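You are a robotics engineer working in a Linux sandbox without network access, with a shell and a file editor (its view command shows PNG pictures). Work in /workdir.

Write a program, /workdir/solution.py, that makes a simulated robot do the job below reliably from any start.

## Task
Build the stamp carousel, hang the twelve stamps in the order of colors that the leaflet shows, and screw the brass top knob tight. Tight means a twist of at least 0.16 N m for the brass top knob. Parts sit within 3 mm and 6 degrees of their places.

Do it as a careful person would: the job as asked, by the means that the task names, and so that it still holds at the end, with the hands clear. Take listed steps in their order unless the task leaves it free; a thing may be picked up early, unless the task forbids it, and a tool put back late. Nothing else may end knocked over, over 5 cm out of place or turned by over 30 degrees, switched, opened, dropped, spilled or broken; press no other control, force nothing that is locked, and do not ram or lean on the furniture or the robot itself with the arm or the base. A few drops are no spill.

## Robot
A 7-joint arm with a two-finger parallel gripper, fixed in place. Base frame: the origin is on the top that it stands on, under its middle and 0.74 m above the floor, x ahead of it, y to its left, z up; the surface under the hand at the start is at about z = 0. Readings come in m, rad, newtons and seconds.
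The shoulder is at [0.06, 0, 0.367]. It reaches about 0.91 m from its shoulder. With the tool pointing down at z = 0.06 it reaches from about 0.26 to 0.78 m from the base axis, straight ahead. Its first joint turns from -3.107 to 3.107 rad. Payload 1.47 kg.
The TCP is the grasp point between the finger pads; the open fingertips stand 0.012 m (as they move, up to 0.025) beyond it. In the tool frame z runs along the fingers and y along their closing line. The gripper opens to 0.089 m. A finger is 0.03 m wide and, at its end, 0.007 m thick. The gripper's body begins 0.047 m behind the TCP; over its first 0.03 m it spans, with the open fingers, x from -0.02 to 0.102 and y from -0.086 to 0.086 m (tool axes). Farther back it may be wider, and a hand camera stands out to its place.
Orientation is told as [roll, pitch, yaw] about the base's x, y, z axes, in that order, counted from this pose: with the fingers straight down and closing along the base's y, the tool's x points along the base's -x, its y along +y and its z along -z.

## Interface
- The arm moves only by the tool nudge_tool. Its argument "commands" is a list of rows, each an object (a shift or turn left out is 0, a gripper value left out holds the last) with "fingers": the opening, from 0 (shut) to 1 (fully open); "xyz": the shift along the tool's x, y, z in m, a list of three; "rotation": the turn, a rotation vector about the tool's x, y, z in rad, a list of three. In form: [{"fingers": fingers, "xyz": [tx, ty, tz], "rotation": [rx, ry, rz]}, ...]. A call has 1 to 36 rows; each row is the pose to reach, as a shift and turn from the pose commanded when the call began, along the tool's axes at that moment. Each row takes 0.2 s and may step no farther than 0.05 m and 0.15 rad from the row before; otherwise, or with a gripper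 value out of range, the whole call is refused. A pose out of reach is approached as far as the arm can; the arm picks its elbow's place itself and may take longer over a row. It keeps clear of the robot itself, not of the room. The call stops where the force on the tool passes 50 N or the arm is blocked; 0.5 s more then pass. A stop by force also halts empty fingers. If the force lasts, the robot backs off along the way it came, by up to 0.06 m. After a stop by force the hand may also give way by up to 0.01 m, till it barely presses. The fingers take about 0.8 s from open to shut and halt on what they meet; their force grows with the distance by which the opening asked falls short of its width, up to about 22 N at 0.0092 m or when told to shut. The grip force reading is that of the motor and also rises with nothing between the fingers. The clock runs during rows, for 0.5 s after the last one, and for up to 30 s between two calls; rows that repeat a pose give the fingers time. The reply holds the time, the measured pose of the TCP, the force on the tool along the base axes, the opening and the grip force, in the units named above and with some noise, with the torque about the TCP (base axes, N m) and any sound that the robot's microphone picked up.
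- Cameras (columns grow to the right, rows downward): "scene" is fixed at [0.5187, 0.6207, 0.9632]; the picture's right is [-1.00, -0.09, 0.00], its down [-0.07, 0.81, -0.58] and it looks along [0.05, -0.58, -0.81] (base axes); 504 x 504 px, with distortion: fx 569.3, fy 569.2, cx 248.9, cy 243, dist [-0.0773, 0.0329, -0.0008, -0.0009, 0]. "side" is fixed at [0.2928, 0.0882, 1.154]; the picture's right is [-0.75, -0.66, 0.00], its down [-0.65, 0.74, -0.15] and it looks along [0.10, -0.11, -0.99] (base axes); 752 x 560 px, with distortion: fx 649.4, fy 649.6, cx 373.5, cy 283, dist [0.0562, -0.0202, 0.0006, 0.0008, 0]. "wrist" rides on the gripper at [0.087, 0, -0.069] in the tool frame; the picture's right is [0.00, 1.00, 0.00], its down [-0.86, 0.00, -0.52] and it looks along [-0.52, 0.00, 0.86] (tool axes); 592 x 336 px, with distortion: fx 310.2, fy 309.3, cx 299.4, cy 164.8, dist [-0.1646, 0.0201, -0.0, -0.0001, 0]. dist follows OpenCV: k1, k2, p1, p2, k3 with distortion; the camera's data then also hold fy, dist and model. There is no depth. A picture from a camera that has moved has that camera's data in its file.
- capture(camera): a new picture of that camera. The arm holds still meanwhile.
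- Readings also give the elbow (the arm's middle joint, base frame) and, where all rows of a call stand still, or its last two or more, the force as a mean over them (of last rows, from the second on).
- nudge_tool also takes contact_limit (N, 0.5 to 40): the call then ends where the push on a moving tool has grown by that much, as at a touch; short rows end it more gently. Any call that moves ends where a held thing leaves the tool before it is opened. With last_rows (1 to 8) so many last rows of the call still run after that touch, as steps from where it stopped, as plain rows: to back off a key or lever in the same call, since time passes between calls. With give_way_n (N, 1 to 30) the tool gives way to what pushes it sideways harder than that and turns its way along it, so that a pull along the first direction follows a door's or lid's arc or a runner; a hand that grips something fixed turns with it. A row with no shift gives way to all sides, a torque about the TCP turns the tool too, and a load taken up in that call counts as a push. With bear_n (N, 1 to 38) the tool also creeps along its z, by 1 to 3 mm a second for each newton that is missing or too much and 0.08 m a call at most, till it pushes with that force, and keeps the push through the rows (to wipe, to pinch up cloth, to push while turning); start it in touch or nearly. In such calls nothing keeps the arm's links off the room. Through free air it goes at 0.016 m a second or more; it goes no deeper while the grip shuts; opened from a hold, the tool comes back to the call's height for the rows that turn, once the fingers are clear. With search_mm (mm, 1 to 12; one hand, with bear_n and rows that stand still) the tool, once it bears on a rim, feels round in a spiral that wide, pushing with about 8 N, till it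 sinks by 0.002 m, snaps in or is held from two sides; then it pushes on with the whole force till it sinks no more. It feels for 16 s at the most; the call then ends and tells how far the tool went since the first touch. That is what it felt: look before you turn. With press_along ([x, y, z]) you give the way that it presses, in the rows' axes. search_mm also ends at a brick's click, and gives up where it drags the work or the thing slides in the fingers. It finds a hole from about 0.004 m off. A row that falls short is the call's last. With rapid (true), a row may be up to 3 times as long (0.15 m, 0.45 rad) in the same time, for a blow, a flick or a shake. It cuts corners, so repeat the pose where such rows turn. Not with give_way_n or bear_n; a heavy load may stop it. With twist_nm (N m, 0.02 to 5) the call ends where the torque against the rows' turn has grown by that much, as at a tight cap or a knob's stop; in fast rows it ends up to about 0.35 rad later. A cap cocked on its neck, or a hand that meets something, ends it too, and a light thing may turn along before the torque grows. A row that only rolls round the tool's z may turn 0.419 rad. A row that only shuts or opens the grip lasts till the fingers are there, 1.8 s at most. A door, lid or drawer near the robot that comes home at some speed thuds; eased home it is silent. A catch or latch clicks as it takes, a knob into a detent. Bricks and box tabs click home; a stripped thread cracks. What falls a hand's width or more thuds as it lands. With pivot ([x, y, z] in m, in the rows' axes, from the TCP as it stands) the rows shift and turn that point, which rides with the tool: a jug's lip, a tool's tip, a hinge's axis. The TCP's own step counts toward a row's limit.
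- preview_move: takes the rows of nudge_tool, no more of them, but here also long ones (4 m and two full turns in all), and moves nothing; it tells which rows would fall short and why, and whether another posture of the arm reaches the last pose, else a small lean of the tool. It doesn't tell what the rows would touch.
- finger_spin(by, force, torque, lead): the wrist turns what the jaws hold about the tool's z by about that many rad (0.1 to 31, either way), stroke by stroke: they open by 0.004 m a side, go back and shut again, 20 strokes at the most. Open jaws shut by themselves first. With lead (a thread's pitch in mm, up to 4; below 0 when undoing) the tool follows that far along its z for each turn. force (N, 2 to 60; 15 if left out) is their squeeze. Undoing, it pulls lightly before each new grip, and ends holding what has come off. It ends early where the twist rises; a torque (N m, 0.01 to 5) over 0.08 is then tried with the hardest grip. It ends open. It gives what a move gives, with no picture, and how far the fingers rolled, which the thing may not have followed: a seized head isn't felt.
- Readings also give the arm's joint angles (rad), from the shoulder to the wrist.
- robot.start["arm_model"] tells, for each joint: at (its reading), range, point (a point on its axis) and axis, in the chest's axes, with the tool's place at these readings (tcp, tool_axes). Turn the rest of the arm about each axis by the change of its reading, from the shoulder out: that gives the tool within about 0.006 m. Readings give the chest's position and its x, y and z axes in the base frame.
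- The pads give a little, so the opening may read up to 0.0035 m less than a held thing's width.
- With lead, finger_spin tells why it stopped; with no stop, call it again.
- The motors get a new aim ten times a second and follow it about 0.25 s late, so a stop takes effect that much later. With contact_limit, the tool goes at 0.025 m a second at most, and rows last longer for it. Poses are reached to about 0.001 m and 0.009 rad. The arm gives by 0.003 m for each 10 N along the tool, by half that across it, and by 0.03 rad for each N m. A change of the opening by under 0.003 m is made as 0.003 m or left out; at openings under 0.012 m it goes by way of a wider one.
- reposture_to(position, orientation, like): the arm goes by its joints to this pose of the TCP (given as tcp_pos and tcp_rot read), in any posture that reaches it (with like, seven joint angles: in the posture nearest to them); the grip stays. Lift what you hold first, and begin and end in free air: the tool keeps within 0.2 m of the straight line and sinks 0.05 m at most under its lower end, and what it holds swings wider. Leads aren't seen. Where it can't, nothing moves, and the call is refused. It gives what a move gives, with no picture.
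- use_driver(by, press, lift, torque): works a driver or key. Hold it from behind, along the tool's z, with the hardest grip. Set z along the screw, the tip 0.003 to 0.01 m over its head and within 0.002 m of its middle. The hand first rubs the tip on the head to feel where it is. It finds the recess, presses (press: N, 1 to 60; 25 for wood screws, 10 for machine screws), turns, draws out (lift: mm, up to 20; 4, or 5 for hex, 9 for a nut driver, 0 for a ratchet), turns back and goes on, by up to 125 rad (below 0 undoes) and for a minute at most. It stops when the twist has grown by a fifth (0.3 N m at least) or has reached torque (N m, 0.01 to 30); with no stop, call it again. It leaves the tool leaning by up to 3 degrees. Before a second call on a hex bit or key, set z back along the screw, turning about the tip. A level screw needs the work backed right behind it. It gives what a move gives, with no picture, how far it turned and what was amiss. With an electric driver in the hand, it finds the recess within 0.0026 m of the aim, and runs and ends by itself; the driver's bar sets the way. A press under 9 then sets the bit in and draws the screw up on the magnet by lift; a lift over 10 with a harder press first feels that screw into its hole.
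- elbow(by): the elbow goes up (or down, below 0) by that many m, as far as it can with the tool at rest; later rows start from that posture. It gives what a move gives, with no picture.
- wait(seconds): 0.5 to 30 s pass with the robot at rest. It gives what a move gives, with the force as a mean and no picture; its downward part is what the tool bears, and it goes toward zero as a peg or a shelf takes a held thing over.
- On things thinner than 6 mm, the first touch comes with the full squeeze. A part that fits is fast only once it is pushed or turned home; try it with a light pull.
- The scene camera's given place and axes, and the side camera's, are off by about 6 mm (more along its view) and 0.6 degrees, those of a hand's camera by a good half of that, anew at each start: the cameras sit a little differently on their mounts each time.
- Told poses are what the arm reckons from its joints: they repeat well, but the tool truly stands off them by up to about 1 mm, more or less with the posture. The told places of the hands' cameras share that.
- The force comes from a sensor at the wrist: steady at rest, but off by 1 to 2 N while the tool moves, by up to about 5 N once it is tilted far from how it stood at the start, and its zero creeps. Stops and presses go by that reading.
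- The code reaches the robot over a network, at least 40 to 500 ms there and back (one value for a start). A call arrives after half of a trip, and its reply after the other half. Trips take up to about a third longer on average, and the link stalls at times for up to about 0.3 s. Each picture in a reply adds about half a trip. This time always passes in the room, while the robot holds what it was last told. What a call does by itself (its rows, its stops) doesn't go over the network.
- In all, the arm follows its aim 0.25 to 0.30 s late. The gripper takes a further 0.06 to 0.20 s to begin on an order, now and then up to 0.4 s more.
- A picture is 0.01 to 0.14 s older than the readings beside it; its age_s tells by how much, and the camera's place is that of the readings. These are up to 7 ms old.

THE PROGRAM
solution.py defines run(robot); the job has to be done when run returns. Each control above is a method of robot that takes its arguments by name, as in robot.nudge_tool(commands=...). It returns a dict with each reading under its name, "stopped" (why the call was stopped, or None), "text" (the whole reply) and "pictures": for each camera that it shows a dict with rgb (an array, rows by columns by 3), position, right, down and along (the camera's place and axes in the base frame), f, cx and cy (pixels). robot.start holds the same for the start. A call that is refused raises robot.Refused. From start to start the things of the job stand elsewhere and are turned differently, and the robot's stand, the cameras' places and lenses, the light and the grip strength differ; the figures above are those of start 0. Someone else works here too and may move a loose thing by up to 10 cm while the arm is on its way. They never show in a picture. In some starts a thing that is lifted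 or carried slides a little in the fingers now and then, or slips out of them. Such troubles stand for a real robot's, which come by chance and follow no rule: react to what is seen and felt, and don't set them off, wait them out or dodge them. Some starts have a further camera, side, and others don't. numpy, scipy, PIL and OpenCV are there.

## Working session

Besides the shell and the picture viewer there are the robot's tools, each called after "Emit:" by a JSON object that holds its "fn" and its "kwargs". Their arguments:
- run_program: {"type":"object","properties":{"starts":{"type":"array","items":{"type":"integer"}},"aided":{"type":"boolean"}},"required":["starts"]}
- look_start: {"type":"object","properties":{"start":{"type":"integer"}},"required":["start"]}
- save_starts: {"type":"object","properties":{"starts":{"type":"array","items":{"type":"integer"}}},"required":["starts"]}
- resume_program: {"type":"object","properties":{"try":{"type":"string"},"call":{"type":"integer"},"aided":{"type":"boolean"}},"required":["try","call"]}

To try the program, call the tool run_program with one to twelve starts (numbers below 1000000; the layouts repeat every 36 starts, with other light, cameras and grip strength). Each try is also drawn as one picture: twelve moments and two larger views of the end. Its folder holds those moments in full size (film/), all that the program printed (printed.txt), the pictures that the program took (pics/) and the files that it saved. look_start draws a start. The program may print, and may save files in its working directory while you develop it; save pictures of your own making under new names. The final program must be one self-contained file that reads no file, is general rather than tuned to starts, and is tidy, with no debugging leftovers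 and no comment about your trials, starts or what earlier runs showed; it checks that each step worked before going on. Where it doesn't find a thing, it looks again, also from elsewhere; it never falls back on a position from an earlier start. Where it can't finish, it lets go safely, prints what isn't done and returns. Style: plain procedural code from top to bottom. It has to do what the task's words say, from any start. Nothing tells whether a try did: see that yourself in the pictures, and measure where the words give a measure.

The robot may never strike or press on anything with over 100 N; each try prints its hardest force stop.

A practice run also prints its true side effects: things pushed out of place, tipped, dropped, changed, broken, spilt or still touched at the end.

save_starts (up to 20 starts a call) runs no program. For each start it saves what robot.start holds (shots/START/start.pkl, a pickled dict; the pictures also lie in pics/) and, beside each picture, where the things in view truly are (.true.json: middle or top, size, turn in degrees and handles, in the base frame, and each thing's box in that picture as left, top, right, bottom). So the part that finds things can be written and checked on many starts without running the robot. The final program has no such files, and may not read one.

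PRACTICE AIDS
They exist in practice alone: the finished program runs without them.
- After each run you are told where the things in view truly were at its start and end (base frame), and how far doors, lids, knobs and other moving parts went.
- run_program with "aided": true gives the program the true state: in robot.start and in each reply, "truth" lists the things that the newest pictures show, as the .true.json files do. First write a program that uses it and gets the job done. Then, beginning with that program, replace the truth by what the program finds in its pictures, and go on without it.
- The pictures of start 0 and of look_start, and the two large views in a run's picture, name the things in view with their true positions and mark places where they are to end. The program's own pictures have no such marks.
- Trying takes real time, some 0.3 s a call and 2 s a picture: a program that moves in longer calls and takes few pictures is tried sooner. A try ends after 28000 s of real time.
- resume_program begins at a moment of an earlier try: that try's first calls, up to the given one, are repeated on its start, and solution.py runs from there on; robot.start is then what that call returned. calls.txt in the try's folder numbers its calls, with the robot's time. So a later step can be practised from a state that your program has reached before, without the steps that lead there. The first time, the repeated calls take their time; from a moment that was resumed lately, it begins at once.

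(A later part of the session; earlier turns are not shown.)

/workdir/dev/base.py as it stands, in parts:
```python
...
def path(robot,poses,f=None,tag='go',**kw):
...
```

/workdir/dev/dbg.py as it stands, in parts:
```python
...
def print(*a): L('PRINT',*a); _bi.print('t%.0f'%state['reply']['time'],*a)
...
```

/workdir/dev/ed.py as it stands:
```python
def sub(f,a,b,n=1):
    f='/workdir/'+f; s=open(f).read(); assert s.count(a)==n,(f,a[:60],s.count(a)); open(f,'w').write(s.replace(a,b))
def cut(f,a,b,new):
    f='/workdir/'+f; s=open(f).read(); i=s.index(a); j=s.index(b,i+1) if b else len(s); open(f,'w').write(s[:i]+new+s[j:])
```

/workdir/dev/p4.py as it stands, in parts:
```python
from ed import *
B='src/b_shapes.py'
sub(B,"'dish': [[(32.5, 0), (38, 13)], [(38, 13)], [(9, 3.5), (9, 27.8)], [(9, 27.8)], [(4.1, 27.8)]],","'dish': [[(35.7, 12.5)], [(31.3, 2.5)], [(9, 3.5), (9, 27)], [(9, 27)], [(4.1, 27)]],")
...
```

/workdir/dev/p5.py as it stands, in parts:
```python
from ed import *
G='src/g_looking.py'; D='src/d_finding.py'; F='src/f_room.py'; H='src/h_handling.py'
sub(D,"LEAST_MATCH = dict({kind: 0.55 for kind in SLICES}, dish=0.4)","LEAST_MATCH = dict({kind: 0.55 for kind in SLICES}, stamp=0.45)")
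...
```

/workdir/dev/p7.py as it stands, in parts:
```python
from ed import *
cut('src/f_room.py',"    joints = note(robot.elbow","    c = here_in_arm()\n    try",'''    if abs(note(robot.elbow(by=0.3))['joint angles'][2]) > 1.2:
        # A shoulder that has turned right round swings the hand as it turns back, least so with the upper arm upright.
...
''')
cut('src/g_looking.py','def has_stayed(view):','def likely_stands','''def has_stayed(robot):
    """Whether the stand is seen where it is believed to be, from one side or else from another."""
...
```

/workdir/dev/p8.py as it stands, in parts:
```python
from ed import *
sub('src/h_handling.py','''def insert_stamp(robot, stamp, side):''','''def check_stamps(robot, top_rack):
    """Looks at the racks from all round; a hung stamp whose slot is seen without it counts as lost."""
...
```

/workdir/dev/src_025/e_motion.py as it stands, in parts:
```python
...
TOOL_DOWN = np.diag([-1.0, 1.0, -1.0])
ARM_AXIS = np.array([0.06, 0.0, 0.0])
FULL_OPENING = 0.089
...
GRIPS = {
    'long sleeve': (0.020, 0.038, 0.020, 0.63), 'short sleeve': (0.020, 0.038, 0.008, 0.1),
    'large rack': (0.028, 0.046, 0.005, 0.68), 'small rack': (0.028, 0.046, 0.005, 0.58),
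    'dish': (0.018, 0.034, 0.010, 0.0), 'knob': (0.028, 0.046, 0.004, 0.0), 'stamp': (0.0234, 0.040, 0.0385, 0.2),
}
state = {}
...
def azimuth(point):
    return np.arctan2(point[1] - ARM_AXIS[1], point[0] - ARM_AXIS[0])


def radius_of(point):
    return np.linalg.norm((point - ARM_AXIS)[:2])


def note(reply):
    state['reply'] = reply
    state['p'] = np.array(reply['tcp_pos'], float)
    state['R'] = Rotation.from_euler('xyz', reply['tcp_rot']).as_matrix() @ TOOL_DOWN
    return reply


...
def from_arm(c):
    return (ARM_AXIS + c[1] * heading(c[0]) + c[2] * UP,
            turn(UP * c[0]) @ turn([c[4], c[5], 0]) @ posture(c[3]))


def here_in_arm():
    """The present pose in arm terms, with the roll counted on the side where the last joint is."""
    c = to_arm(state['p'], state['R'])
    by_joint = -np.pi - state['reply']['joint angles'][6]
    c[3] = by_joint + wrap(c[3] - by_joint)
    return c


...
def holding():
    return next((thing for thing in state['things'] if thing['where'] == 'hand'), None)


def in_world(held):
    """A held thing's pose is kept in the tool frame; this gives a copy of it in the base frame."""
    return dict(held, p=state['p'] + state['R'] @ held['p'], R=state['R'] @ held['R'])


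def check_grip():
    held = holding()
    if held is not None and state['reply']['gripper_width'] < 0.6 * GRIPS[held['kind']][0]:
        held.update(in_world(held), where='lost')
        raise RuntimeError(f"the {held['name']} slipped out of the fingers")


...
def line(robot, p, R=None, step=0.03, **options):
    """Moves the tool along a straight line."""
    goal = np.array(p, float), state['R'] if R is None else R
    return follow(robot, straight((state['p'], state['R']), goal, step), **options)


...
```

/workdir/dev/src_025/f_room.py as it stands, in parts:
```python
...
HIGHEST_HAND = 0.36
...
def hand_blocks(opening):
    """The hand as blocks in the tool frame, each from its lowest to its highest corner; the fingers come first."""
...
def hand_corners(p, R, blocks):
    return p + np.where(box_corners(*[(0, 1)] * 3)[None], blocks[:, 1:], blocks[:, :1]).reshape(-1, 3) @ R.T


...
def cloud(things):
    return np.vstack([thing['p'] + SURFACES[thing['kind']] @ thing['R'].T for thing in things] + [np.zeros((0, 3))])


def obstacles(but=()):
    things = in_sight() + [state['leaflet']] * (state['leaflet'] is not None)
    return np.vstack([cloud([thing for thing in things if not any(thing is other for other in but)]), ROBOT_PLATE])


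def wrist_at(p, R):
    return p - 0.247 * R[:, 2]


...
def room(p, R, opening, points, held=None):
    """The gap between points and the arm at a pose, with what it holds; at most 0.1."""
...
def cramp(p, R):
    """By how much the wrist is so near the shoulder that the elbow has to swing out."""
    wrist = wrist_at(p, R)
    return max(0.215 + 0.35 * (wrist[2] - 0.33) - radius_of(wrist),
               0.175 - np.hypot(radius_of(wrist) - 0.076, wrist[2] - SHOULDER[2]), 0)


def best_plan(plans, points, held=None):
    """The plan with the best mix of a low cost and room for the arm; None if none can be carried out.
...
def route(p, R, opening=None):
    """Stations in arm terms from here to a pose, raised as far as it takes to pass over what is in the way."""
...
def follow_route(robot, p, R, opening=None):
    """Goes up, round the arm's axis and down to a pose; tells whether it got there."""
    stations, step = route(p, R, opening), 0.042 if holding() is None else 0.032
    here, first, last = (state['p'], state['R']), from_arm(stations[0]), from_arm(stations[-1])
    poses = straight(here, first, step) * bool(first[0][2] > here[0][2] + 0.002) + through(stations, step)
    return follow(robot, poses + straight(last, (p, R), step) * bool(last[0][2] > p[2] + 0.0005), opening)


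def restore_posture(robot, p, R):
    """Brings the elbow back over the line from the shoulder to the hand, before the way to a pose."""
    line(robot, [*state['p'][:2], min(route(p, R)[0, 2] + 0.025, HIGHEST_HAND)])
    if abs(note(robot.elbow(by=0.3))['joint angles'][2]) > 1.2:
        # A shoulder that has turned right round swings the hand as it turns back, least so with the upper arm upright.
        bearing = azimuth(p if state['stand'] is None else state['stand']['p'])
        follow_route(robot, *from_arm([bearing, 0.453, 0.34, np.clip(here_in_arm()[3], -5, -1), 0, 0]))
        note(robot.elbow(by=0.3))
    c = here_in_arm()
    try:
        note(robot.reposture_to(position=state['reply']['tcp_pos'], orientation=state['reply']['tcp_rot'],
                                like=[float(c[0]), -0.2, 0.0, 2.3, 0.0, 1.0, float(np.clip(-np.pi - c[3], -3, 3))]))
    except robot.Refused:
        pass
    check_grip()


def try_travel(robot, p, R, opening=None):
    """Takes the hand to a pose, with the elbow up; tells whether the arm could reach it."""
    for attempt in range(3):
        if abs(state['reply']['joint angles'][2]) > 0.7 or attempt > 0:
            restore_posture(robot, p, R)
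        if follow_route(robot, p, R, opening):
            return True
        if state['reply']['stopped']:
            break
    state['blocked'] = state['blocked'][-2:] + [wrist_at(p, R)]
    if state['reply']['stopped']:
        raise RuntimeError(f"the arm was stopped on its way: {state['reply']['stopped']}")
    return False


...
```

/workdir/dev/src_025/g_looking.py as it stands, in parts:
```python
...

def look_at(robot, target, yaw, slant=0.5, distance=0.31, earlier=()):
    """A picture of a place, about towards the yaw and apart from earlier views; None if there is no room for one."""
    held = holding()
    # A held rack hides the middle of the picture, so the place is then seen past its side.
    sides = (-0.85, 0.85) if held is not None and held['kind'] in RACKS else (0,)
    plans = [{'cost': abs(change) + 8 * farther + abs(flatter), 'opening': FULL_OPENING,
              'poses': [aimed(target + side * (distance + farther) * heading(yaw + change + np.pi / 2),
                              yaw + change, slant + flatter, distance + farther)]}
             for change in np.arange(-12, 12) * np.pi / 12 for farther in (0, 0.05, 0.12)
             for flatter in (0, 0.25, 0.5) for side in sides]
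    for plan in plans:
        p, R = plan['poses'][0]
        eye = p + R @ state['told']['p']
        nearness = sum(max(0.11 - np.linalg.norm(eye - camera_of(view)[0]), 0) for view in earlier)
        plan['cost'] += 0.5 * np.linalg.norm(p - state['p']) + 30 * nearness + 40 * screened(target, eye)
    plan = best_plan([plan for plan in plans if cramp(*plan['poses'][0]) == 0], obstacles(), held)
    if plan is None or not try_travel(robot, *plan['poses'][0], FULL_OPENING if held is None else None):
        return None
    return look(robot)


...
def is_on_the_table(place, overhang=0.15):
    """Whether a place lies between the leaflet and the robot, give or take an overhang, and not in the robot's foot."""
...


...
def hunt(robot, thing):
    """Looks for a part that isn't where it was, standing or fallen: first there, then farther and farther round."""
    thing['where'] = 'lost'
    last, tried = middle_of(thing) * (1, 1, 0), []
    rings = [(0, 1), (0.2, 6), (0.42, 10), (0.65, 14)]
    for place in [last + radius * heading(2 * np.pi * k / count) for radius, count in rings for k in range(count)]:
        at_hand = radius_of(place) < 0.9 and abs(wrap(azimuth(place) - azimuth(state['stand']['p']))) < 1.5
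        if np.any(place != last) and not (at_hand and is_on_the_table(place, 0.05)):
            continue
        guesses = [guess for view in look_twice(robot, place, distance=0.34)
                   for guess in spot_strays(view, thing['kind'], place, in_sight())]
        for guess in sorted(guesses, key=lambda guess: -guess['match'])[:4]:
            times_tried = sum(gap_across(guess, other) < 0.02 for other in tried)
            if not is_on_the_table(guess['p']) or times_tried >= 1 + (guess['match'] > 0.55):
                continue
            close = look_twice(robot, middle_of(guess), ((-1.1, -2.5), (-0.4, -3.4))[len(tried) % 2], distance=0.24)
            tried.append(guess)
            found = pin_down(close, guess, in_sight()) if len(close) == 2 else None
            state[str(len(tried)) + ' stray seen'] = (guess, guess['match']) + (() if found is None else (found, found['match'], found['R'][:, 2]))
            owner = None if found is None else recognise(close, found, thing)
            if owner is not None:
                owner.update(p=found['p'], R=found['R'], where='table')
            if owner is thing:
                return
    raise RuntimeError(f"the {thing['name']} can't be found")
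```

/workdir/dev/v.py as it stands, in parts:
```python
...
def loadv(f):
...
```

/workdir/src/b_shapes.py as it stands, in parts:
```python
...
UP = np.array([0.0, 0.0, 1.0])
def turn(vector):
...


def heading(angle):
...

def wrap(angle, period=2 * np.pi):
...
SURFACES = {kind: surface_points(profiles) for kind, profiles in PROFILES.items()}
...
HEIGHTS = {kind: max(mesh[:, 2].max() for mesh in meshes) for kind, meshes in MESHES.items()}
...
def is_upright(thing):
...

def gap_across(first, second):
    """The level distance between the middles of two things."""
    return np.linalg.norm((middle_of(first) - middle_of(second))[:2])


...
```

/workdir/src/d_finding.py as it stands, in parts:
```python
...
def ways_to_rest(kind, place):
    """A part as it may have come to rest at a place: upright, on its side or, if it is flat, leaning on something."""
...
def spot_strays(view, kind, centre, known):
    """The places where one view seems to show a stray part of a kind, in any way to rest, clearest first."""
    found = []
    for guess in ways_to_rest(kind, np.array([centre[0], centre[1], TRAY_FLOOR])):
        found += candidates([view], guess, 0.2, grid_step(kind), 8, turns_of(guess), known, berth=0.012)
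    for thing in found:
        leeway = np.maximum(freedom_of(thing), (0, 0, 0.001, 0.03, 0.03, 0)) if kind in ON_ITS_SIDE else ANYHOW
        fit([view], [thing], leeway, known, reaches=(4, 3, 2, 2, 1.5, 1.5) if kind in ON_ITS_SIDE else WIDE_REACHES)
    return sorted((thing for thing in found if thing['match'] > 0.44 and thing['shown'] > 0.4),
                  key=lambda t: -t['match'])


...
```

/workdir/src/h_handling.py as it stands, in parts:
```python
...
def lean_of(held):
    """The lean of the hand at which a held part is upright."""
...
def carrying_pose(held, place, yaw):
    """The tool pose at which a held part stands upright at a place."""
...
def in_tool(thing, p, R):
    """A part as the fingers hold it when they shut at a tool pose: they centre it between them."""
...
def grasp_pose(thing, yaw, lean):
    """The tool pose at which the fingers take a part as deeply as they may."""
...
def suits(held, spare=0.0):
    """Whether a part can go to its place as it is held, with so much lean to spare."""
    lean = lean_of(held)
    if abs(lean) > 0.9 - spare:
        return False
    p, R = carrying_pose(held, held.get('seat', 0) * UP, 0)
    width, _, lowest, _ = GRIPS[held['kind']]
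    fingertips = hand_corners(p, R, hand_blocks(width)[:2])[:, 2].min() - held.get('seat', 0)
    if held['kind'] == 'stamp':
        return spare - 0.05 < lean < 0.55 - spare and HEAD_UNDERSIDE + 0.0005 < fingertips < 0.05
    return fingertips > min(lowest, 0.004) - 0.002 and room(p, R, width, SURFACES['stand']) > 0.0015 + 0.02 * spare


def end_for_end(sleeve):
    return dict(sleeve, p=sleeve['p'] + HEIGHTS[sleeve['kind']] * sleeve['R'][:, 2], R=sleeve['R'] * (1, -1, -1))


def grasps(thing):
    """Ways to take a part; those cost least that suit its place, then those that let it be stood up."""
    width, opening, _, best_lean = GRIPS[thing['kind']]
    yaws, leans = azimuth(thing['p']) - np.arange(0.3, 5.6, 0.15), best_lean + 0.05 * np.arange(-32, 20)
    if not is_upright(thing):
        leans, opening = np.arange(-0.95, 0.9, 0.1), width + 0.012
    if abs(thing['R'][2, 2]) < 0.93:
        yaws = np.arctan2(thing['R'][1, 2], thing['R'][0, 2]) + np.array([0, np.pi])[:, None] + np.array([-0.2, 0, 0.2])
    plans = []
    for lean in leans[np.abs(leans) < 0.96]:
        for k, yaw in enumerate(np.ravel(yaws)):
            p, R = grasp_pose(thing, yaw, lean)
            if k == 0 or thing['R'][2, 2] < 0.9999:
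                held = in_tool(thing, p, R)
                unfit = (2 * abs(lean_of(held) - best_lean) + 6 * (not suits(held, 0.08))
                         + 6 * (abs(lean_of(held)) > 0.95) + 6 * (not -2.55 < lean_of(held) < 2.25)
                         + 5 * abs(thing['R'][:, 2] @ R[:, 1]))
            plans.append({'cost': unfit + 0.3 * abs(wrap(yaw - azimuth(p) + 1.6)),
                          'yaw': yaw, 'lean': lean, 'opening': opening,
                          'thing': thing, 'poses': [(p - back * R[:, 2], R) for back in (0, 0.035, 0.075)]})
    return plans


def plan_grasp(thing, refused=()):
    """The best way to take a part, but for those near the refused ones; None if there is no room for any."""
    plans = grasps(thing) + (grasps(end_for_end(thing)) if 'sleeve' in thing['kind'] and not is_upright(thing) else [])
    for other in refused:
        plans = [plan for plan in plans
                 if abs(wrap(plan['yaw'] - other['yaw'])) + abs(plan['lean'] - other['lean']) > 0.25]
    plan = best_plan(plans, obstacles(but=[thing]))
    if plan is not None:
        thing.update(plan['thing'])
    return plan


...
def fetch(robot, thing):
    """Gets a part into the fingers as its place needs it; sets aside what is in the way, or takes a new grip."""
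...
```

View /workdir/view/a.png

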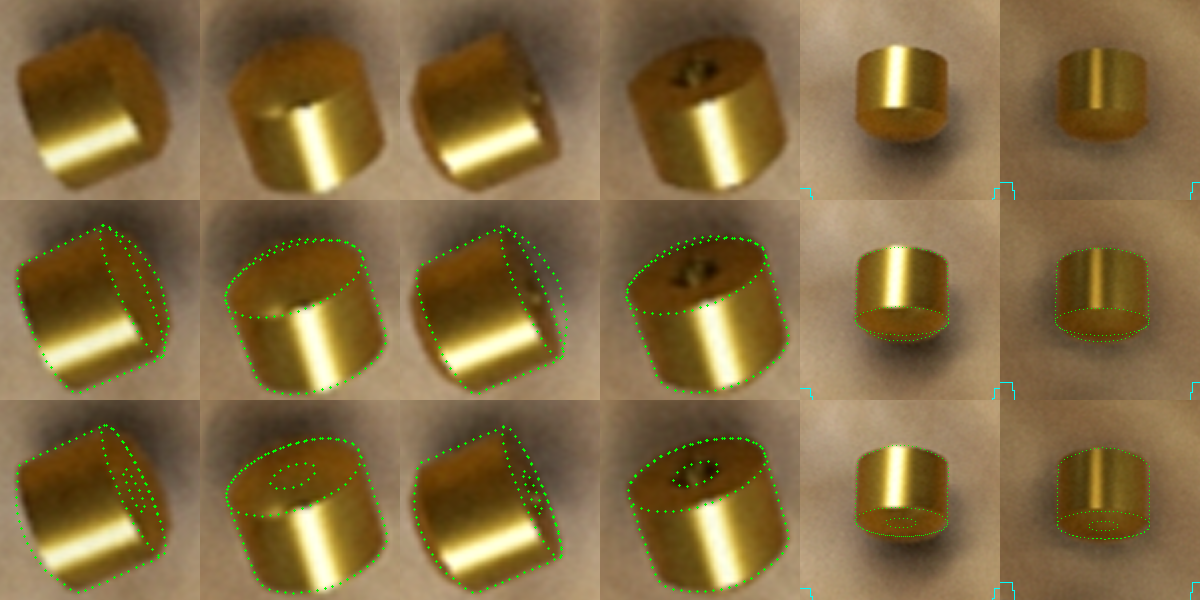

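```bash
cd /workdir/dev && python - <<'E'
from ed import *
# end_for_end moves to the shapes, pin_down tries both ends of a knob
cut('src/h_handling.py',"def end_for_end(","def grasps(",'''def can_stand(held):
    """Whether the hand clears the table when it stands a part on it as it is held."""
    heights = hand_corners(*carrying_pose(held, np.zeros(3), 0), hand_blocks(FULL_OPENING / 2)[4:])[:, 2]
    return abs(lean_of(held)) < 1.0 and heights.min() > 0.012


''')
sub('src/b_shapes.py',"def gap_across(",'''def end_for_end(thing):
    return dict(thing, p=thing['p'] + HEIGHTS[thing['kind']] * thing['R'][:, 2], R=thing['R'] * (1, -1, -1))


def gap_across(''')
sub('src/d_finding.py',"""berth=0.012)
            level +=""","""berth=0.012)
            found += [end_for_end(thing) for thing in found if kind == 'knob']
            level +=""")
sub('src/h_handling.py',"""                unfit = (2 * abs(lean_of(held) - best_lean) + 6 * (not suits(held, 0.08))
                         + 6 * (abs(lean_of(held)) > 0.95) + 6 * (not -2.55 < lean_of(held) < 2.25)
                         + 5 * abs(thing['R'][:, 2] @ R[:, 1]))
""","""                ways_on = [suits(held, 0.08), can_stand(held), -2.55 < lean_of(held) < 2.25, True]
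                unfit = (2 * abs(lean_of(held) - best_lean) + 6 * ways_on.index(True)
                         + 5 * abs(thing['R'][:, 2] @ R[:, 1]))
""")
sub('src/h_handling.py','''those cost least that suit its place, then those that let it be stood up."""''','''those cost least that suit its place, then those that let it be stood up or laid down."""''')
sub('src/h_handling.py',"""    return fingertips > min(lowest, 0.004) - 0.002 and room(p, R, width, SURFACES['stand']) > 0.0015 + 0.02 * spare
""","""    return (fingertips > (-0.012 if held['kind'] == 'knob' else 0.002)
            and room(p, R, width, SURFACES['stand']) > 0.0015 + 0.02 * spare)
""")
sub('src/h_handling.py',"""    width, _, lowest, _ = GRIPS[held['kind']]
    fingertips""","""    width = GRIPS[held['kind']][0]
    fingertips""")
cut('src/f_room.py',"def restore_posture(","def try_travel(",'''def reposture(robot):
    """Asks for the plain posture at the present pose; tells whether the arm found a way to it."""
    c = here_in_arm()
    try:
        note(robot.reposture_to(position=state['reply']['tcp_pos'], orientation=state['reply']['tcp_rot'],
                                like=[float(c[0]), -0.2, 0.0, 2.3, 0.0, 1.0, float(np.clip(-np.pi - c[3], -3, 3))]))
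    except robot.Refused:
        return False
    check_grip()
    return True


def restore_posture(robot, p, R):
    """Brings the elbow back over the line from the shoulder to the hand, before the way to a pose."""
    line(robot, [*state['p'][:2], min(route(p, R)[0, 2] + 0.025, HIGHEST_HAND)])
    if abs(note(robot.elbow(by=0.3))['joint angles'][2]) > 1.2 or not reposture(robot):
        # A shoulder that has turned right round swings the hand as it turns back, least so with the upper arm upright.
        bearing = azimuth(p if state['stand'] is None else state['stand']['p'])
        follow_route(robot, *from_arm([bearing, 0.453, 0.34, np.clip(here_in_arm()[3], -5, -1), 0, 0]))
        note(robot.elbow(by=0.3))
        reposture(robot)


''')
sub('src/g_looking.py',"""    plan = best_plan([plan for plan in plans if cramp(*plan['poses'][0]) == 0], obstacles(), held)
""","""    plans = [plan for plan in plans
             if cramp(*plan['poses'][0]) == 0 and is_in_front(wrist_at(*plan['poses'][0]), 1.25)]
    plan = best_plan(plans, obstacles(), held)
""")
sub('src/g_looking.py',"def look_at(",'''def is_in_front(place, angle):
    """Whether a place lies within an angle, round the arm's axis, of the stand."""
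    return abs(wrap(azimuth(place) - azimuth(state['stand']['p']))) < angle


def look_at(''')
sub('src/g_looking.py',"""        at_hand = radius_of(place) < 0.9 and abs(wrap(azimuth(place) - azimuth(state['stand']['p']))) < 1.5
        if np.any(place != last) and not (at_hand and is_on_the_table(place, 0.05)):
""","""        at_hand = radius_of(place) < 0.9 and is_in_front(place, 1.5) and is_on_the_table(place, 0.05)
        if np.any(place != last) and not at_hand:
""")
E
cat > t54.py <<'E'
import os; os.chdir('/workdir')
import sys; sys.path.insert(0,'/workdir/dev')
import v as V
from v import *
import collections,random,copy,multiprocessing as mp
def goto(robot,p,R=None,*a,**k):
    if k.get('contact_limit')==2.5: p=p+0.012*UP
    state['p']=np.array(p); state['R']=state['R'] if R is None else R; return True
def rel(robot,where):
    h=holding(); h.update(in_world(h),where=where); state['trail'].append('up' if is_upright(h) else 'laid%.2f'%h['R'][2,2])
def pick_(robot,thing):
    plan=plan_grasp(thing)
    if plan is None: return False
    state['p'],state['R']=grasp_pose(thing,plan['yaw'],plan['lean'])
    thing.update(in_tool(thing,state['p'],state['R']),where='hand'); state['trail'].append('%s%.2f/%.2f'%(thing['kind'][:2],plan['lean'],lean_of(thing))); return True
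V.travel=goto; V.line=goto; V.release=rel; V.pick=pick_
SEATS={'long sleeve':0.092,'short sleeve':0.162,'knob':0.2235}
def job(a):
    run,kind,seed=a; rnd=random.Random(seed)
    files=sorted(glob.glob('runs/%s/v*.pkl'%run))
    homes=None
    for f in files:
        p=loadv(f)
        if homes is None and p['tag']=='pick': homes=[dict(t) for t in p['things']]
        mine=[t for t in p['things'] if t['kind']==kind and t['where']=='table']
        n_hung=sum(t['where']=='rack' for t in p['things'])
        if p['tag']=='pick' and mine and n_hung>={'stamp':rnd.choice([0,4,9]),'long sleeve':8,'short sleeve':12,'knob':12}[kind] and (kind!='knob' or sum(t['where']=='table' for t in p['things'])==1): break
    state.update(things=p['things'],stand=p['stand'],leaflet=p['leaflet'],told=p['told'],mount=p['mount'],p=np.zeros(3),R=TOOL_DOWN,homes=homes,blocked=[],trail=[],reply={'gripper_width':0.04})
    t=mine[0]
    if kind in SEATS: t['seat']=SEATS[kind]
    for _ in range(100):
        s=rnd.random(); place=(t['p']*s+state['stand']['p']*(1-s))*(1,1,0)+rnd.uniform(0,0.12)*heading(rnd.random()*6.3)
        if np.linalg.norm((obstacles(but=[t])-place)[:,:2],axis=1).min()>0.035 and is_on_the_table(place,0): break
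    way=ways_to_rest(kind,np.zeros(3))[2 if kind=='knob' and seed%3==0 else 1]; Q=turn(UP*rnd.random()*6.3)
    t.update(p=place+Q@way['p'],R=Q@way['R'])
    try: fetch(None,t); res='ok'
    except RuntimeError as e: res=str(e)
    return kind,res,len(state['trail']),run,seed,round(radius_of(place),2),state['trail']
if __name__=='__main__':
    jobs=[('019_start%d'%s,k,s*100+i) for s in range(100,112) for k in sys.argv[1].split(',') for i in range(int(sys.argv[2]))]
    with mp.Pool(os.cpu_count()) as pool: out=pool.map(job,jobs,1)
    print(sorted(collections.Counter(o[:3] for o in out).items()))
    for o in out:
        if o[1]!='ok' or o[2]>5: print(o[0],o[1][:25],*o[3:6],*o[6][:8])
E
nproc; time python t54.py "knob,short sleeve,stamp,long sleeve" 6
```

```text
2
[(('knob', 'ok', 1), 22), (('knob', 'ok', 3), 47), (('knob', 'there is no room to take the knob', 0), 3), (('long sleeve', 'ok', 1), 20), (('long sleeve', 'ok', 3), 45), (('long sleeve', 'ok', 5), 3), (('long sleeve', 'there is no room to take the long sleeve', 0), 1), (('long sleeve', 'there is no room to take the long sleeve', 2), 2), (('long sleeve', 'there is no room to take the long sleeve', 4), 1), (('short sleeve', 'ok', 3), 57), (('short sleeve', 'ok', 5), 13), (('short sleeve', 'there is no room to take the short sleeve', 0), 2), (('stamp', 'ok', 3), 5), (('stamp', 'ok', 5), 51), (('stamp', 'ok', 7), 7), (('stamp', 'ok', 9), 4), (('stamp', 'ok', 11), 1), (('stamp', 'there is no room to take the stamp for slot 1 of the small rack', 0), 1), (('stamp', 'there is no room to take the stamp for slot 4 of the large rack', 0), 1), (('stamp', 'there is no room to take the stamp for slot 4 of the large rack', 6), 1), (('stamp', 'there is no room to take the stamp for slot 4 of the large rack', 8), 1)]
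stamp ok 019_start100 10000 0.38 st0.20/0.20 up st0.20/0.20 up st0.25/1.92 laid-0.10 st-0.85/0.82 up
stamp ok 019_start100 10001 0.39 st0.20/0.20 up st-0.35/-2.02 laid-0.10 st-0.85/0.82 up st0.20/0.20
stamp ok 019_start100 10003 0.37 st0.20/0.20 up st-0.35/1.32 laid-0.10 st-0.85/0.82 up st0.20/0.20
stamp there is no room to take  019_start101 10104 0.47
stamp ok 019_start102 10201 0.41 st0.20/0.20 up st0.20/0.20 up st-0.35/1.32 laid-0.10 st-0.85/0.82 up
stamp there is no room to take  019_start102 10202 0.42 st0.20/0.20 up st0.10/0.10 up st0.20/0.20 up
stamp ok 019_start102 10204 0.41 st0.20/0.20 up st-0.15/1.52 laid-0.10 st-0.85/0.82 up st0.20/0.20
stamp ok 019_start102 10205 0.4 st0.20/0.20 up st-0.35/-2.02 laid-0.10 st-0.85/0.82 up st0.20/0.20
long sleeve there is no room to take  019_start103 10305 0.13
stamp there is no room to take  019_start104 10400 0.33 st0.20/0.20 up st0.20/0.20 up st0.20/0.20 up st0.20/0.20 up
stamp ok 019_start104 10403 0.39 st0.20/0.20 up st-0.05/1.62 laid-0.10 st-0.95/0.72 up st0.20/0.20
knob there is no room to take  019_start105 10505 0.84
short sleeve there is no room to take  019_start105 10503 0.54
stamp ok 019_start105 10500 0.34 st0.20/0.20 up st0.20/0.20 up st-0.05/-1.72 laid-0.10 st-0.85/0.82 up
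stamp ok 019_start105 10503 0.32 st0.20/0.20 up st0.20/0.20 up st0.20/0.20 up st-0.25/-1.92 laid-0.10
stamp ok 019_start107 10701 0.35 st0.20/0.20 up st0.05/1.72 laid-0.10 st-0.95/0.72 up st0.20/0.20
stamp ok 019_start107 10703 0.29 st0.25/0.25 up st0.20/0.20 up st-0.35/-2.02 laid-0.10 st-0.95/0.72 up
stamp ok 019_start107 10705 0.33 st0.20/0.20 up st-0.45/-2.12 laid-0.10 st-0.95/0.72 up st0.20/0.20
long sleeve there is no room to take  019_start108 10802 0.19 st0.20/0.20 up
knob there is no room to take  019_start109 10903 0.87
long sleeve there is no room to take  019_start109 10900 0.45 st0.20/0.20 up
knob there is no room to take  019_start110 11000 0.49
long sleeve there is no room to take  019_start110 11003 0.38 st0.20/0.20 up st0.20/0.20 up
short sleeve there is no room to take  019_start111 11102 0.41
stamp there is no room to take  019_start111 11101 0.53
real	3m23.812s
user	6m32.903s
sys	0m2.934s
```

```bash
cd /workdir; cat > dev/t55.py <<'E'
import glob,re,numpy as np
for f in sorted(glob.glob('/workdir/runs/0[12]*/log.txt')):
    run=f.split('/')[3]
    if int(run[:3])>=26: continue
    L=open(f).read().split('\n'); stand=None
    for i,l in enumerate(L):
        m=re.search(r'rod seen: \S+ \S+ \[.*?\] \[(.*?)\]',l)
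        if m: stand=np.array(m[1].split(),float)
        if 'PRINT Trying again' in l and 'slipped' in l and stand is not None:
            inj=any('PRINT DROP' in x for x in L[max(i-8,0):i])
            h=next((x for x in L[i:i+60] if '> hunt' in x),None)
            if h is None: print(run,'inj' if inj else 'NAT',l[20:60],'no hunt'); continue
            p0=np.array(re.search(r'@\[(.*?)\]',h)[1].split(),float)
            j=next((k for k in range(i,len(L)) if '< hunt' in L[k]),None)
            g=next((x for x in L[j:j+3] if 'plan_grasp' in x),None) if j else None
            if g is None: print(run,'inj' if inj else 'NAT',l[20:60],'not found',p0); continue
            p1=np.array(re.search(r'@\[(.*?)\]',g)[1].split(),float)
            nxt=next((x for x in L[j+2:j+4] if '< plan_grasp' in x),'NONE')
            print(run,'inj' if inj else 'NAT',l[24:44].replace('stamp for slot','st'),'from r%.3f z%.3f'%(np.linalg.norm((p0-stand)[:2]),p0[2]),'-> r%.3f z%.3f moved %.3f'%(np.linalg.norm((p1-stand)[:2]),p1[2],np.linalg.norm((p1-p0)[:2])),nxt.split('plan_grasp')[-1][:18])
E
python dev/t55.py | sort -k2,2 -s
```

```text
016_start50 NAT the stamp for slot 5 of the large rack s not found [ 0.1884 -0.1657  0.0686]
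017_start1 NAT st 3 of  from r0.255 z0.059 -> r0.264 z0.019 moved 0.028  {'cost': 15.855, 
017_start30 NAT small rack slipped o from r0.290 z0.069 -> r0.290 z0.004 moved 0.001  {'cost': 0.018, '
017_start33 NAT st 6 of  from r0.075 z0.039 -> r0.146 z0.016 moved 0.082  {'cost': 16.32, '
017_start33 NAT dish slipped out of  from r0.232 z0.061 -> r0.238 z0.012 moved 0.009  {'cost': 0.078, '
017_start50 NAT st 4 of  from r0.167 z0.060 -> r0.148 z0.019 moved 0.038  {'cost': 17.225, 
018_start53 NAT st 3 of  from r0.256 z0.004 -> r0.276 z0.019 moved 0.067  {'cost': 9.449, '
019_start101 NAT small rack slipped o from r0.255 z0.209 -> r0.244 z0.004 moved 0.017  {'cost': 0.018, '
019_start108 NAT st 3 of  from r0.223 z0.069 -> r0.197 z0.020 moved 0.028 NONE
019_start110 NAT large rack slipped o from r0.364 z0.059 -> r0.364 z0.005 moved 0.002  {'cost': 0.56, 'y
019_start110 NAT st 2 of  from r0.287 z0.063 -> r0.312 z0.019 moved 0.028  {'cost': 14.89, '
025_start23 NAT knob slipped out of  from r0.229 z0.150 -> r0.113 z0.024 moved 0.125  {'cost': 17.425, 
017_start1 inj st 7 of  from r0.316 z0.019 -> r0.316 z0.004 moved 0.002  {'cost': 0.163, '
017_start1 inj st 8 of  from r0.384 z0.060 -> r0.384 z0.004 moved 0.001  {'cost': 0.241, '
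017_start28 inj st 7 of  from r0.298 z0.044 -> r0.275 z0.020 moved 0.038 NONE
017_start28 inj st 4 of  from r0.177 z0.043 -> r0.213 z0.019 moved 0.043  {'cost': 15.37, '
017_start29 inj st 2 of  from r0.321 z0.060 -> r0.306 z0.019 moved 0.026 NONE
017_start29 inj st 3 of  from r0.310 z0.019 -> r0.310 z0.020 moved 0.000  {'cost': 16.185, 
017_start29 inj st 4 of  from r0.184 z0.027 -> r0.202 z0.019 moved 0.023  {'cost': 14.899, 
017_start30 inj long sleeve slipped  from r0.049 z0.234 -> r0.276 z0.020 moved 0.231  {'cost': 13.787, 
017_start30 inj short sleeve slipped from r0.399 z0.020 -> r0.400 z0.004 moved 0.001  {'cost': 0.69, 'y
017_start31 inj st 6 of  from r0.181 z0.060 -> r0.187 z0.019 moved 0.014  {'cost': 17.246, 
017_start31 inj st 1 of  from r0.239 z0.020 -> r0.239 z0.004 moved 0.001  {'cost': 0.017, '
017_start32 inj st 8 of  from r0.331 z0.061 -> r0.331 z0.004 moved 0.001  {'cost': 0.299, '
017_start32 inj st 3 of  from r0.204 z0.043 -> r0.205 z0.004 moved 0.001  {'cost': 0.287, '
017_start32 inj st 2 of  from r0.266 z0.043 -> r0.266 z0.004 moved 0.001  {'cost': 0.018, '
017_start33 inj st 4 of  from r0.141 z0.060 -> r0.136 z0.019 moved 0.057  {'cost': 17.161, 
017_start33 inj st 5 of  from r0.071 z0.039 -> r0.088 z0.000 moved 0.054  {'cost': 7.342, '
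017_start33 inj st 8 of  from r0.070 z0.039 -> r0.242 z0.016 moved 0.173  {'cost': 14.453, 
017_start33 inj long sleeve slipped  from r0.300 z0.080 -> r0.302 z0.006 moved 0.002  {'cost': 1.079, '
017_start33 inj st 2 of  from r0.273 z0.027 -> r0.273 z0.004 moved 0.001  {'cost': 0.018, '
017_start35 inj the stamp for slot 6 of the large rack s not found [0.3864 0.0485 0.0394]
017_start45 inj long sleeve slipped  from r0.254 z0.028 -> r0.258 z0.004 moved 0.004  {'cost': 0.315, '
017_start45 inj st 2 of  from r0.316 z0.043 -> r0.317 z0.019 moved 0.025  {'cost': 15.936, 
017_start45 inj st 4 of  from r0.142 z0.099 -> r0.130 z0.016 moved 0.025  {'cost': 18.516, 
017_start45 inj st 2 of  from r0.308 z0.018 -> r0.308 z0.004 moved 0.002  {'cost': 0.153, '
017_start45 inj dish slipped out of  from r0.206 z0.060 -> r0.210 z0.004 moved 0.007  {'cost': 0.015, '
017_start50 inj small rack slipped o from r0.262 z0.018 -> r0.261 z0.004 moved 0.001  {'cost': 0.019, '
017_start50 inj st 2 of  from r0.286 z0.060 -> r0.282 z0.020 moved 0.038  {'cost': 15.874, 
017_start55 inj large rack slipped o from r0.369 z0.019 -> r0.361 z0.004 moved 0.012  {'cost': 0.489, '
017_start55 inj st 8 of  from r0.170 z0.128 -> r0.177 z0.019 moved 0.061  {'cost': 15.709, 
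017_start55 inj st 2 of  from r0.297 z0.019 -> r0.300 z0.004 moved 0.003  {'cost': 0.017, '
017_start62 inj short sleeve slipped from r0.107 z0.213 -> r0.109 z0.000 moved 0.006  {'cost': 0.362, '
018_start12 inj st 7 of  from r0.300 z0.060 -> r0.301 z0.019 moved 0.029 NONE
018_start12 inj small rack slipped o from r0.158 z0.170 -> r0.156 z0.000 moved 0.001  {'cost': 0.225, '
018_start12 inj the short sleeve slipped out of the fing not found [0.2292 0.4708 0.2113]
018_start12 inj the dish slipped out of the fingers. not found [0.2292 0.4708 0.2113]
018_start2 inj large rack slipped o from r0.365 z0.026 -> r0.364 z0.004 moved 0.000  {'cost': 0.589, '
018_start2 inj st 1 of  from r0.273 z0.098 -> r0.307 z0.020 moved 0.041  {'cost': 15.023, 
018_start2 inj small rack slipped o from r0.227 z0.026 -> r0.227 z0.004 moved 0.001  {'cost': 0.019, '
018_start2 inj st 3 of  from r0.226 z0.060 -> r0.225 z0.004 moved 0.001  {'cost': 0.376, '
018_start2 inj st 4 of  from r0.055 z0.109 -> r0.127 z0.016 moved 0.077  {'cost': 7.948, '
018_start2 inj knob slipped out of  from r0.100 z0.218 -> r0.180 z0.014 moved 0.081  {'cost': 14.966, 
018_start20 inj st 7 of  from r0.300 z0.026 -> r0.310 z0.020 moved 0.035 NONE
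018_start20 inj small rack slipped o from r0.236 z0.183 -> r0.238 z0.004 moved 0.002  {'cost': 0.162, '
018_start20 inj st 2 of  from r0.305 z0.069 -> r0.292 z0.020 moved 0.040  {'cost': 9.085, '
018_start20 inj dish slipped out of  from r0.137 z0.135 -> r0.173 z0.004 moved 0.039  {'cost': 0.015, '
018_start20 inj knob slipped out of  from r0.205 z0.166 -> r0.158 z0.028 moved 0.060  {'cost': 17.206, 
018_start30 inj small rack slipped o from r0.291 z0.044 -> r0.291 z0.004 moved 0.001  {'cost': 0.018, '
018_start30 inj knob slipped out of  from r0.345 z0.118 -> r0.375 z-0.001 moved 0.252  {'cost': 0.175, '
018_start32 inj large rack slipped o from r0.377 z0.069 -> r0.376 z0.004 moved 0.000  {'cost': 0.253, '
018_start32 inj st 4 of  from r0.110 z0.152 -> r0.134 z0.020 moved 0.064 NONE
018_start32 inj the small rack slipped out of the finger not found [0.6388 0.0553 0.2178]
018_start34 inj large rack slipped o from r0.147 z0.142 -> r0.154 z0.013 moved 0.015  {'cost': 0.422, '
018_start34 inj dish slipped out of  from r0.099 z0.213 -> r0.241 z0.000 moved 0.143  {'cost': 0.015, '
018_start4 inj long sleeve slipped  from r0.237 z0.029 -> r0.238 z0.004 moved 0.001  {'cost': 0.105, '
018_start4 inj large rack slipped o from r0.337 z0.043 -> r0.337 z0.004 moved 0.000  {'cost': 0.498, '
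018_start4 inj st 3 of  from r0.133 z0.125 -> r0.133 z0.020 moved 0.089 NONE
018_start4 inj short sleeve slipped from r0.370 z0.061 -> r0.370 z0.003 moved 0.001  {'cost': 0.492, '
018_start53 inj long sleeve slipped  from r0.064 z0.221 -> r0.157 z0.009 moved 0.094  {'cost': 1.088, '
018_start53 inj st 1 of  from r0.155 z0.137 -> r0.276 z0.019 moved 0.122 NONE
018_start63 inj long sleeve slipped  from r0.236 z0.029 -> r0.237 z0.004 moved 0.003  {'cost': 0.013, '
018_start63 inj small rack slipped o from r0.228 z0.069 -> r0.227 z0.004 moved 0.001  {'cost': 0.018, '
018_start63 inj dish slipped out of  from r0.214 z0.043 -> r0.215 z0.004 moved 0.003  {'cost': 0.13, 'y
018_start8 inj long sleeve slipped  from r0.214 z0.028 -> r0.217 z0.004 moved 0.003  {'cost': 0.141, '
018_start8 inj large rack slipped o from r0.354 z0.069 -> r0.353 z0.004 moved 0.001  {'cost': 0.544, '
018_start8 inj the stamp for slot 2 of the large rack s not found [0.3492 0.0747 0.0394]
021_start13 inj dish slipped out of  from r0.139 z0.134 -> r0.178 z0.004 moved 0.041  {'cost': 0.015, '
021_start13 inj knob slipped out of  from r0.381 z0.086 -> r0.384 z0.014 moved 0.004 NONE
021_start15 inj long sleeve slipped  from r0.323 z0.081 -> r0.323 z0.004 moved 0.000  {'cost': 0.008, '
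021_start15 inj dish slipped out of  from r0.140 z0.105 -> r0.151 z0.004 moved 0.011  {'cost': 0.24, 'y
021_start17 inj long sleeve slipped  from r0.108 z0.150 -> r0.078 z0.010 moved 0.068 NONE
021_start21 inj large rack slipped o from r0.387 z0.080 -> r0.389 z0.005 moved 0.002  {'cost': 0.922, '
021_start21 inj st 5 of  from r0.289 z0.122 -> r0.350 z0.020 moved 0.061  {'cost': 15.289, 
021_start21 inj st 3 of  from r0.071 z0.039 -> r0.119 z0.016 moved 0.047  {'cost': 8.237, '
021_start21 inj small rack slipped o from r0.254 z0.207 -> r0.256 z0.013 moved 0.003  {'cost': 0.267, '
021_start23 inj large rack slipped o from r0.333 z0.090 -> r0.334 z0.004 moved 0.001  {'cost': 0.498, '
021_start23 inj small rack slipped o from r0.253 z0.212 -> r0.253 z0.004 moved 0.000  {'cost': 0.027, '
021_start23 inj dish slipped out of  from r0.011 z0.263 -> r0.395 z0.031 moved 0.387  {'cost': 17.772, 
021_start26 inj large rack slipped o from r0.332 z0.138 -> r0.333 z0.006 moved 0.002  {'cost': 0.538, '
021_start26 inj small rack slipped o from r0.222 z0.094 -> r0.221 z0.004 moved 0.001  {'cost': 0.019, '
021_start26 inj dish slipped out of  from r0.185 z0.129 -> r0.190 z0.008 moved 0.007  {'cost': 0.286, '
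021_start3 inj large rack slipped o from r0.325 z0.115 -> r0.326 z0.004 moved 0.001  {'cost': 0.498, '
021_start3 inj long sleeve slipped  from r0.086 z0.180 -> r0.167 z0.007 moved 0.253  {'cost': 8.198, '
021_start5 inj large rack slipped o from r0.279 z0.184 -> r0.279 z0.011 moved 0.003  {'cost': 0.487, '
021_start5 inj st 5 of  from r0.335 z0.081 -> r0.316 z0.004 moved 0.019  {'cost': 0.777, '
021_start5 inj small rack slipped o from r0.216 z0.069 -> r0.216 z0.004 moved 0.000  {'cost': 0.019, '
021_start5 inj dish slipped out of  from r0.100 z0.211 -> r0.082 z0.032 moved 0.018  {'cost': 0.931, '
021_start7 inj large rack slipped o from r0.319 z0.103 -> r0.319 z0.007 moved 0.002  {'cost': 0.595, '
021_start7 inj st 4 of  from r0.070 z0.039 -> r0.124 z0.016 moved 0.058  {'cost': 13.932, 
021_start7 inj dish slipped out of  from r0.111 z0.170 -> r0.111 z0.008 moved 0.008  {'cost': 1.489, '
021_start9 inj large rack slipped o from r0.314 z0.129 -> r0.314 z0.004 moved 0.000  {'cost': 0.227, '
021_start9 inj small rack slipped o from r0.250 z0.207 -> r0.253 z0.012 moved 0.005  {'cost': 0.422, '
021_start9 inj dish slipped out of  from r0.155 z0.123 -> r0.159 z0.008 moved 0.005  {'cost': 0.269, '
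021_start9 inj knob slipped out of  from r0.326 z0.113 -> r0.282 z0.002 moved 0.168  {'cost': 0.079, '
```

```bash
cd /workdir/dev && python - <<'E'
from ed import *
sub('dev/t54.py',"""        if np.linalg.norm((obstacles(but=[t])-place)[:,:2],axis=1).min()>0.035 and is_on_the_table(place,0): break
    way=ways_to_rest(kind,np.zeros(3))[2 if kind=='knob' and seed%3==0 else 1]; Q=turn(UP*rnd.random()*6.3)
    t.update(p=place+Q@way['p'],R=Q@way['R'])
""","""        if seed%2: place=state['stand']['p']*(1,1,0)+rnd.uniform(0.08,0.15)*heading(azimuth(t['p']-state['stand']['p']+ARM_AXIS)+rnd.uniform(-1.6,1.6))
        way=ways_to_rest(kind,np.zeros(3))[2 if kind=='knob' and seed%3==0 else 1]; Q=turn(UP*rnd.random()*6.3)
        new=dict(t,p=place+Q@way['p'],R=Q@way['R']); pts=obstacles(but=[t]); pts=pts[np.linalg.norm((pts-place)[:,:2],axis=1)<0.06]
        if (not len(pts) or np.linalg.norm(pts[:,None]-cloud([new]),axis=2).min()>0.005) and is_on_the_table(place,0): break
    t.update(new)
""")
sub('dev/t54.py',"round(radius_of(place),2),state['trail']","(round(radius_of(place),2).item(),round(np.linalg.norm((place-state['stand']['p'])[:2]),3).item()),state['trail']")
sub('dev/t54.py',"o[2]>5","o[2]>9")
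sub('dev/t54.py',"collections.Counter(o[:3] for o in out)","collections.Counter((o[0],o[1][:10],o[4]%2) for o in out)")
E
time python t54.py "knob,short sleeve,stamp,long sleeve" 6
```

```text
[(('knob', 'ok', 0), 34), (('knob', 'ok', 1), 29), (('knob', 'there is n', 0), 2), (('knob', 'there is n', 1), 7), (('long sleeve', 'ok', 0), 32), (('long sleeve', 'ok', 1), 22), (('long sleeve', 'there is n', 0), 4), (('long sleeve', 'there is n', 1), 14), (('short sleeve', 'ok', 0), 32), (('short sleeve', 'ok', 1), 27), (('short sleeve', 'there is n', 0), 4), (('short sleeve', 'there is n', 1), 9), (('stamp', 'ok', 0), 26), (('stamp', 'ok', 1), 33), (('stamp', 'there is n', 0), 10), (('stamp', 'there is n', 1), 3)]
knob there is no room to take  019_start100 10003 (0.5, 0.111)
short sleeve there is no room to take  019_start100 10005 (0.37, 0.111)
long sleeve there is no room to take  019_start100 10001 (0.35, 0.092) st0.20/0.20 up
knob there is no room to take  019_start101 10102 (0.5, 0.098)
short sleeve there is no room to take  019_start101 10105 (0.5, 0.099) di0.00/-0.00 up
stamp there is no room to take  019_start101 10104 (0.39, 0.09)
long sleeve there is no room to take  019_start101 10101 (0.34, 0.098)
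long sleeve there is no room to take  019_start101 10103 (0.33, 0.139) st0.20/0.20 up st0.15/0.15 up
knob there is no room to take  019_start102 10205 (0.58, 0.089)
short sleeve there is no room to take  019_start102 10200 (0.59, 0.096) di0.00/-0.00 up
short sleeve there is no room to take  019_start102 10201 (0.6, 0.113) di0.00/-0.00 up
short sleeve there is no room to take  019_start102 10205 (0.59, 0.097)
long sleeve there is no room to take  019_start102 10200 (0.58, 0.086)
knob there is no room to take  019_start103 10303 (0.52, 0.095)
stamp there is no room to take  019_start103 10300 (0.48, 0.097) st0.20/0.20 up
short sleeve there is no room to take  019_start104 10401 (0.34, 0.098)
stamp there is no room to take  019_start104 10400 (0.34, 0.132) st0.20/0.20 up st0.20/0.20 up st0.20/0.20 up st0.20/0.20 up
stamp there is no room to take  019_start104 10403 (0.5, 0.117)
long sleeve there is no room to take  019_start104 10405 (0.33, 0.106)
knob there is no room to take  019_start105 10501 (0.56, 0.103)
short sleeve there is no room to take  019_start105 10504 (0.55, 0.115)
stamp there is no room to take  019_start105 10502 (0.52, 0.091)
stamp there is no room to take  019_start105 10503 (0.56, 0.123)
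stamp there is no room to take  019_start105 10504 (0.41, 0.093) st0.20/0.20 up st0.20/0.20 up st0.20/0.20 up
long sleeve there is no room to take  019_start105 10505 (0.52, 0.115)
knob there is no room to take  019_start106 10601 (0.61, 0.104)
stamp there is no room to take  019_start106 10600 (0.45, 0.102) st0.20/0.20 up st0.20/0.20 up st0.20/0.20 up
long sleeve there is no room to take  019_start106 10605 (0.43, 0.101) st0.20/0.20 up st0.20/0.20 up
short sleeve there is no room to take  019_start107 10703 (0.44, 0.089) di0.00/-0.00 up
stamp there is no room to take  019_start107 10702 (0.28, 0.095) st0.20/0.20 up st0.20/0.20 up
stamp there is no room to take  019_start107 10705 (0.39, 0.089) st0.20/0.20 up st0.20/0.20 up
long sleeve there is no room to take  019_start107 10705 (0.37, 0.129) st0.20/0.20 up st0.20/0.20 up
knob there is no room to take  019_start108 10801 (0.48, 0.111)
short sleeve there is no room to take  019_start108 10803 (0.3, 0.112)
short sleeve there is no room to take  019_start108 10804 (0.41, 0.086)
short sleeve there is no room to take  019_start108 10805 (0.46, 0.107) di0.00/-0.00 up
stamp there is no room to take  019_start108 10802 (0.38, 0.138) st0.20/0.20 up st0.20/0.20 up st0.20/0.20 up st0.20/0.20 up
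long sleeve there is no room to take  019_start108 10802 (0.19, 0.341) st0.20/0.20 up
long sleeve there is no room to take  019_start108 10803 (0.41, 0.099)
long sleeve there is no room to take  019_start108 10805 (0.42, 0.113)
knob there is no room to take  019_start109 10903 (0.61, 0.127)
stamp there is no room to take  019_start109 10900 (0.43, 0.097)
long sleeve there is no room to take  019_start109 10900 (0.45, 0.122) st0.20/0.20 up
long sleeve there is no room to take  019_start109 10901 (0.46, 0.086)
long sleeve there is no room to take  019_start109 10903 (0.51, 0.104)
knob there is no room to take  019_start110 11000 (0.49, 0.12)
short sleeve there is no room to take  019_start110 11005 (0.52, 0.099)
stamp there is no room to take  019_start110 11004 (0.46, 0.098) st0.20/0.20 up
long sleeve there is no room to take  019_start110 11001 (0.34, 0.096) st0.20/0.20 up
long sleeve there is no room to take  019_start110 11003 (0.37, 0.125) st0.15/0.15 up st0.20/0.20 up
short sleeve there is no room to take  019_start111 11102 (0.41, 0.131)
long sleeve there is no room to take  019_start111 11100 (0.34, 0.108) st0.20/0.20 up
long sleeve there is no room to take  019_start111 11101 (0.41, 0.095)
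real	4m7.365s
user	7m59.380s
sys	0m1.238s
```

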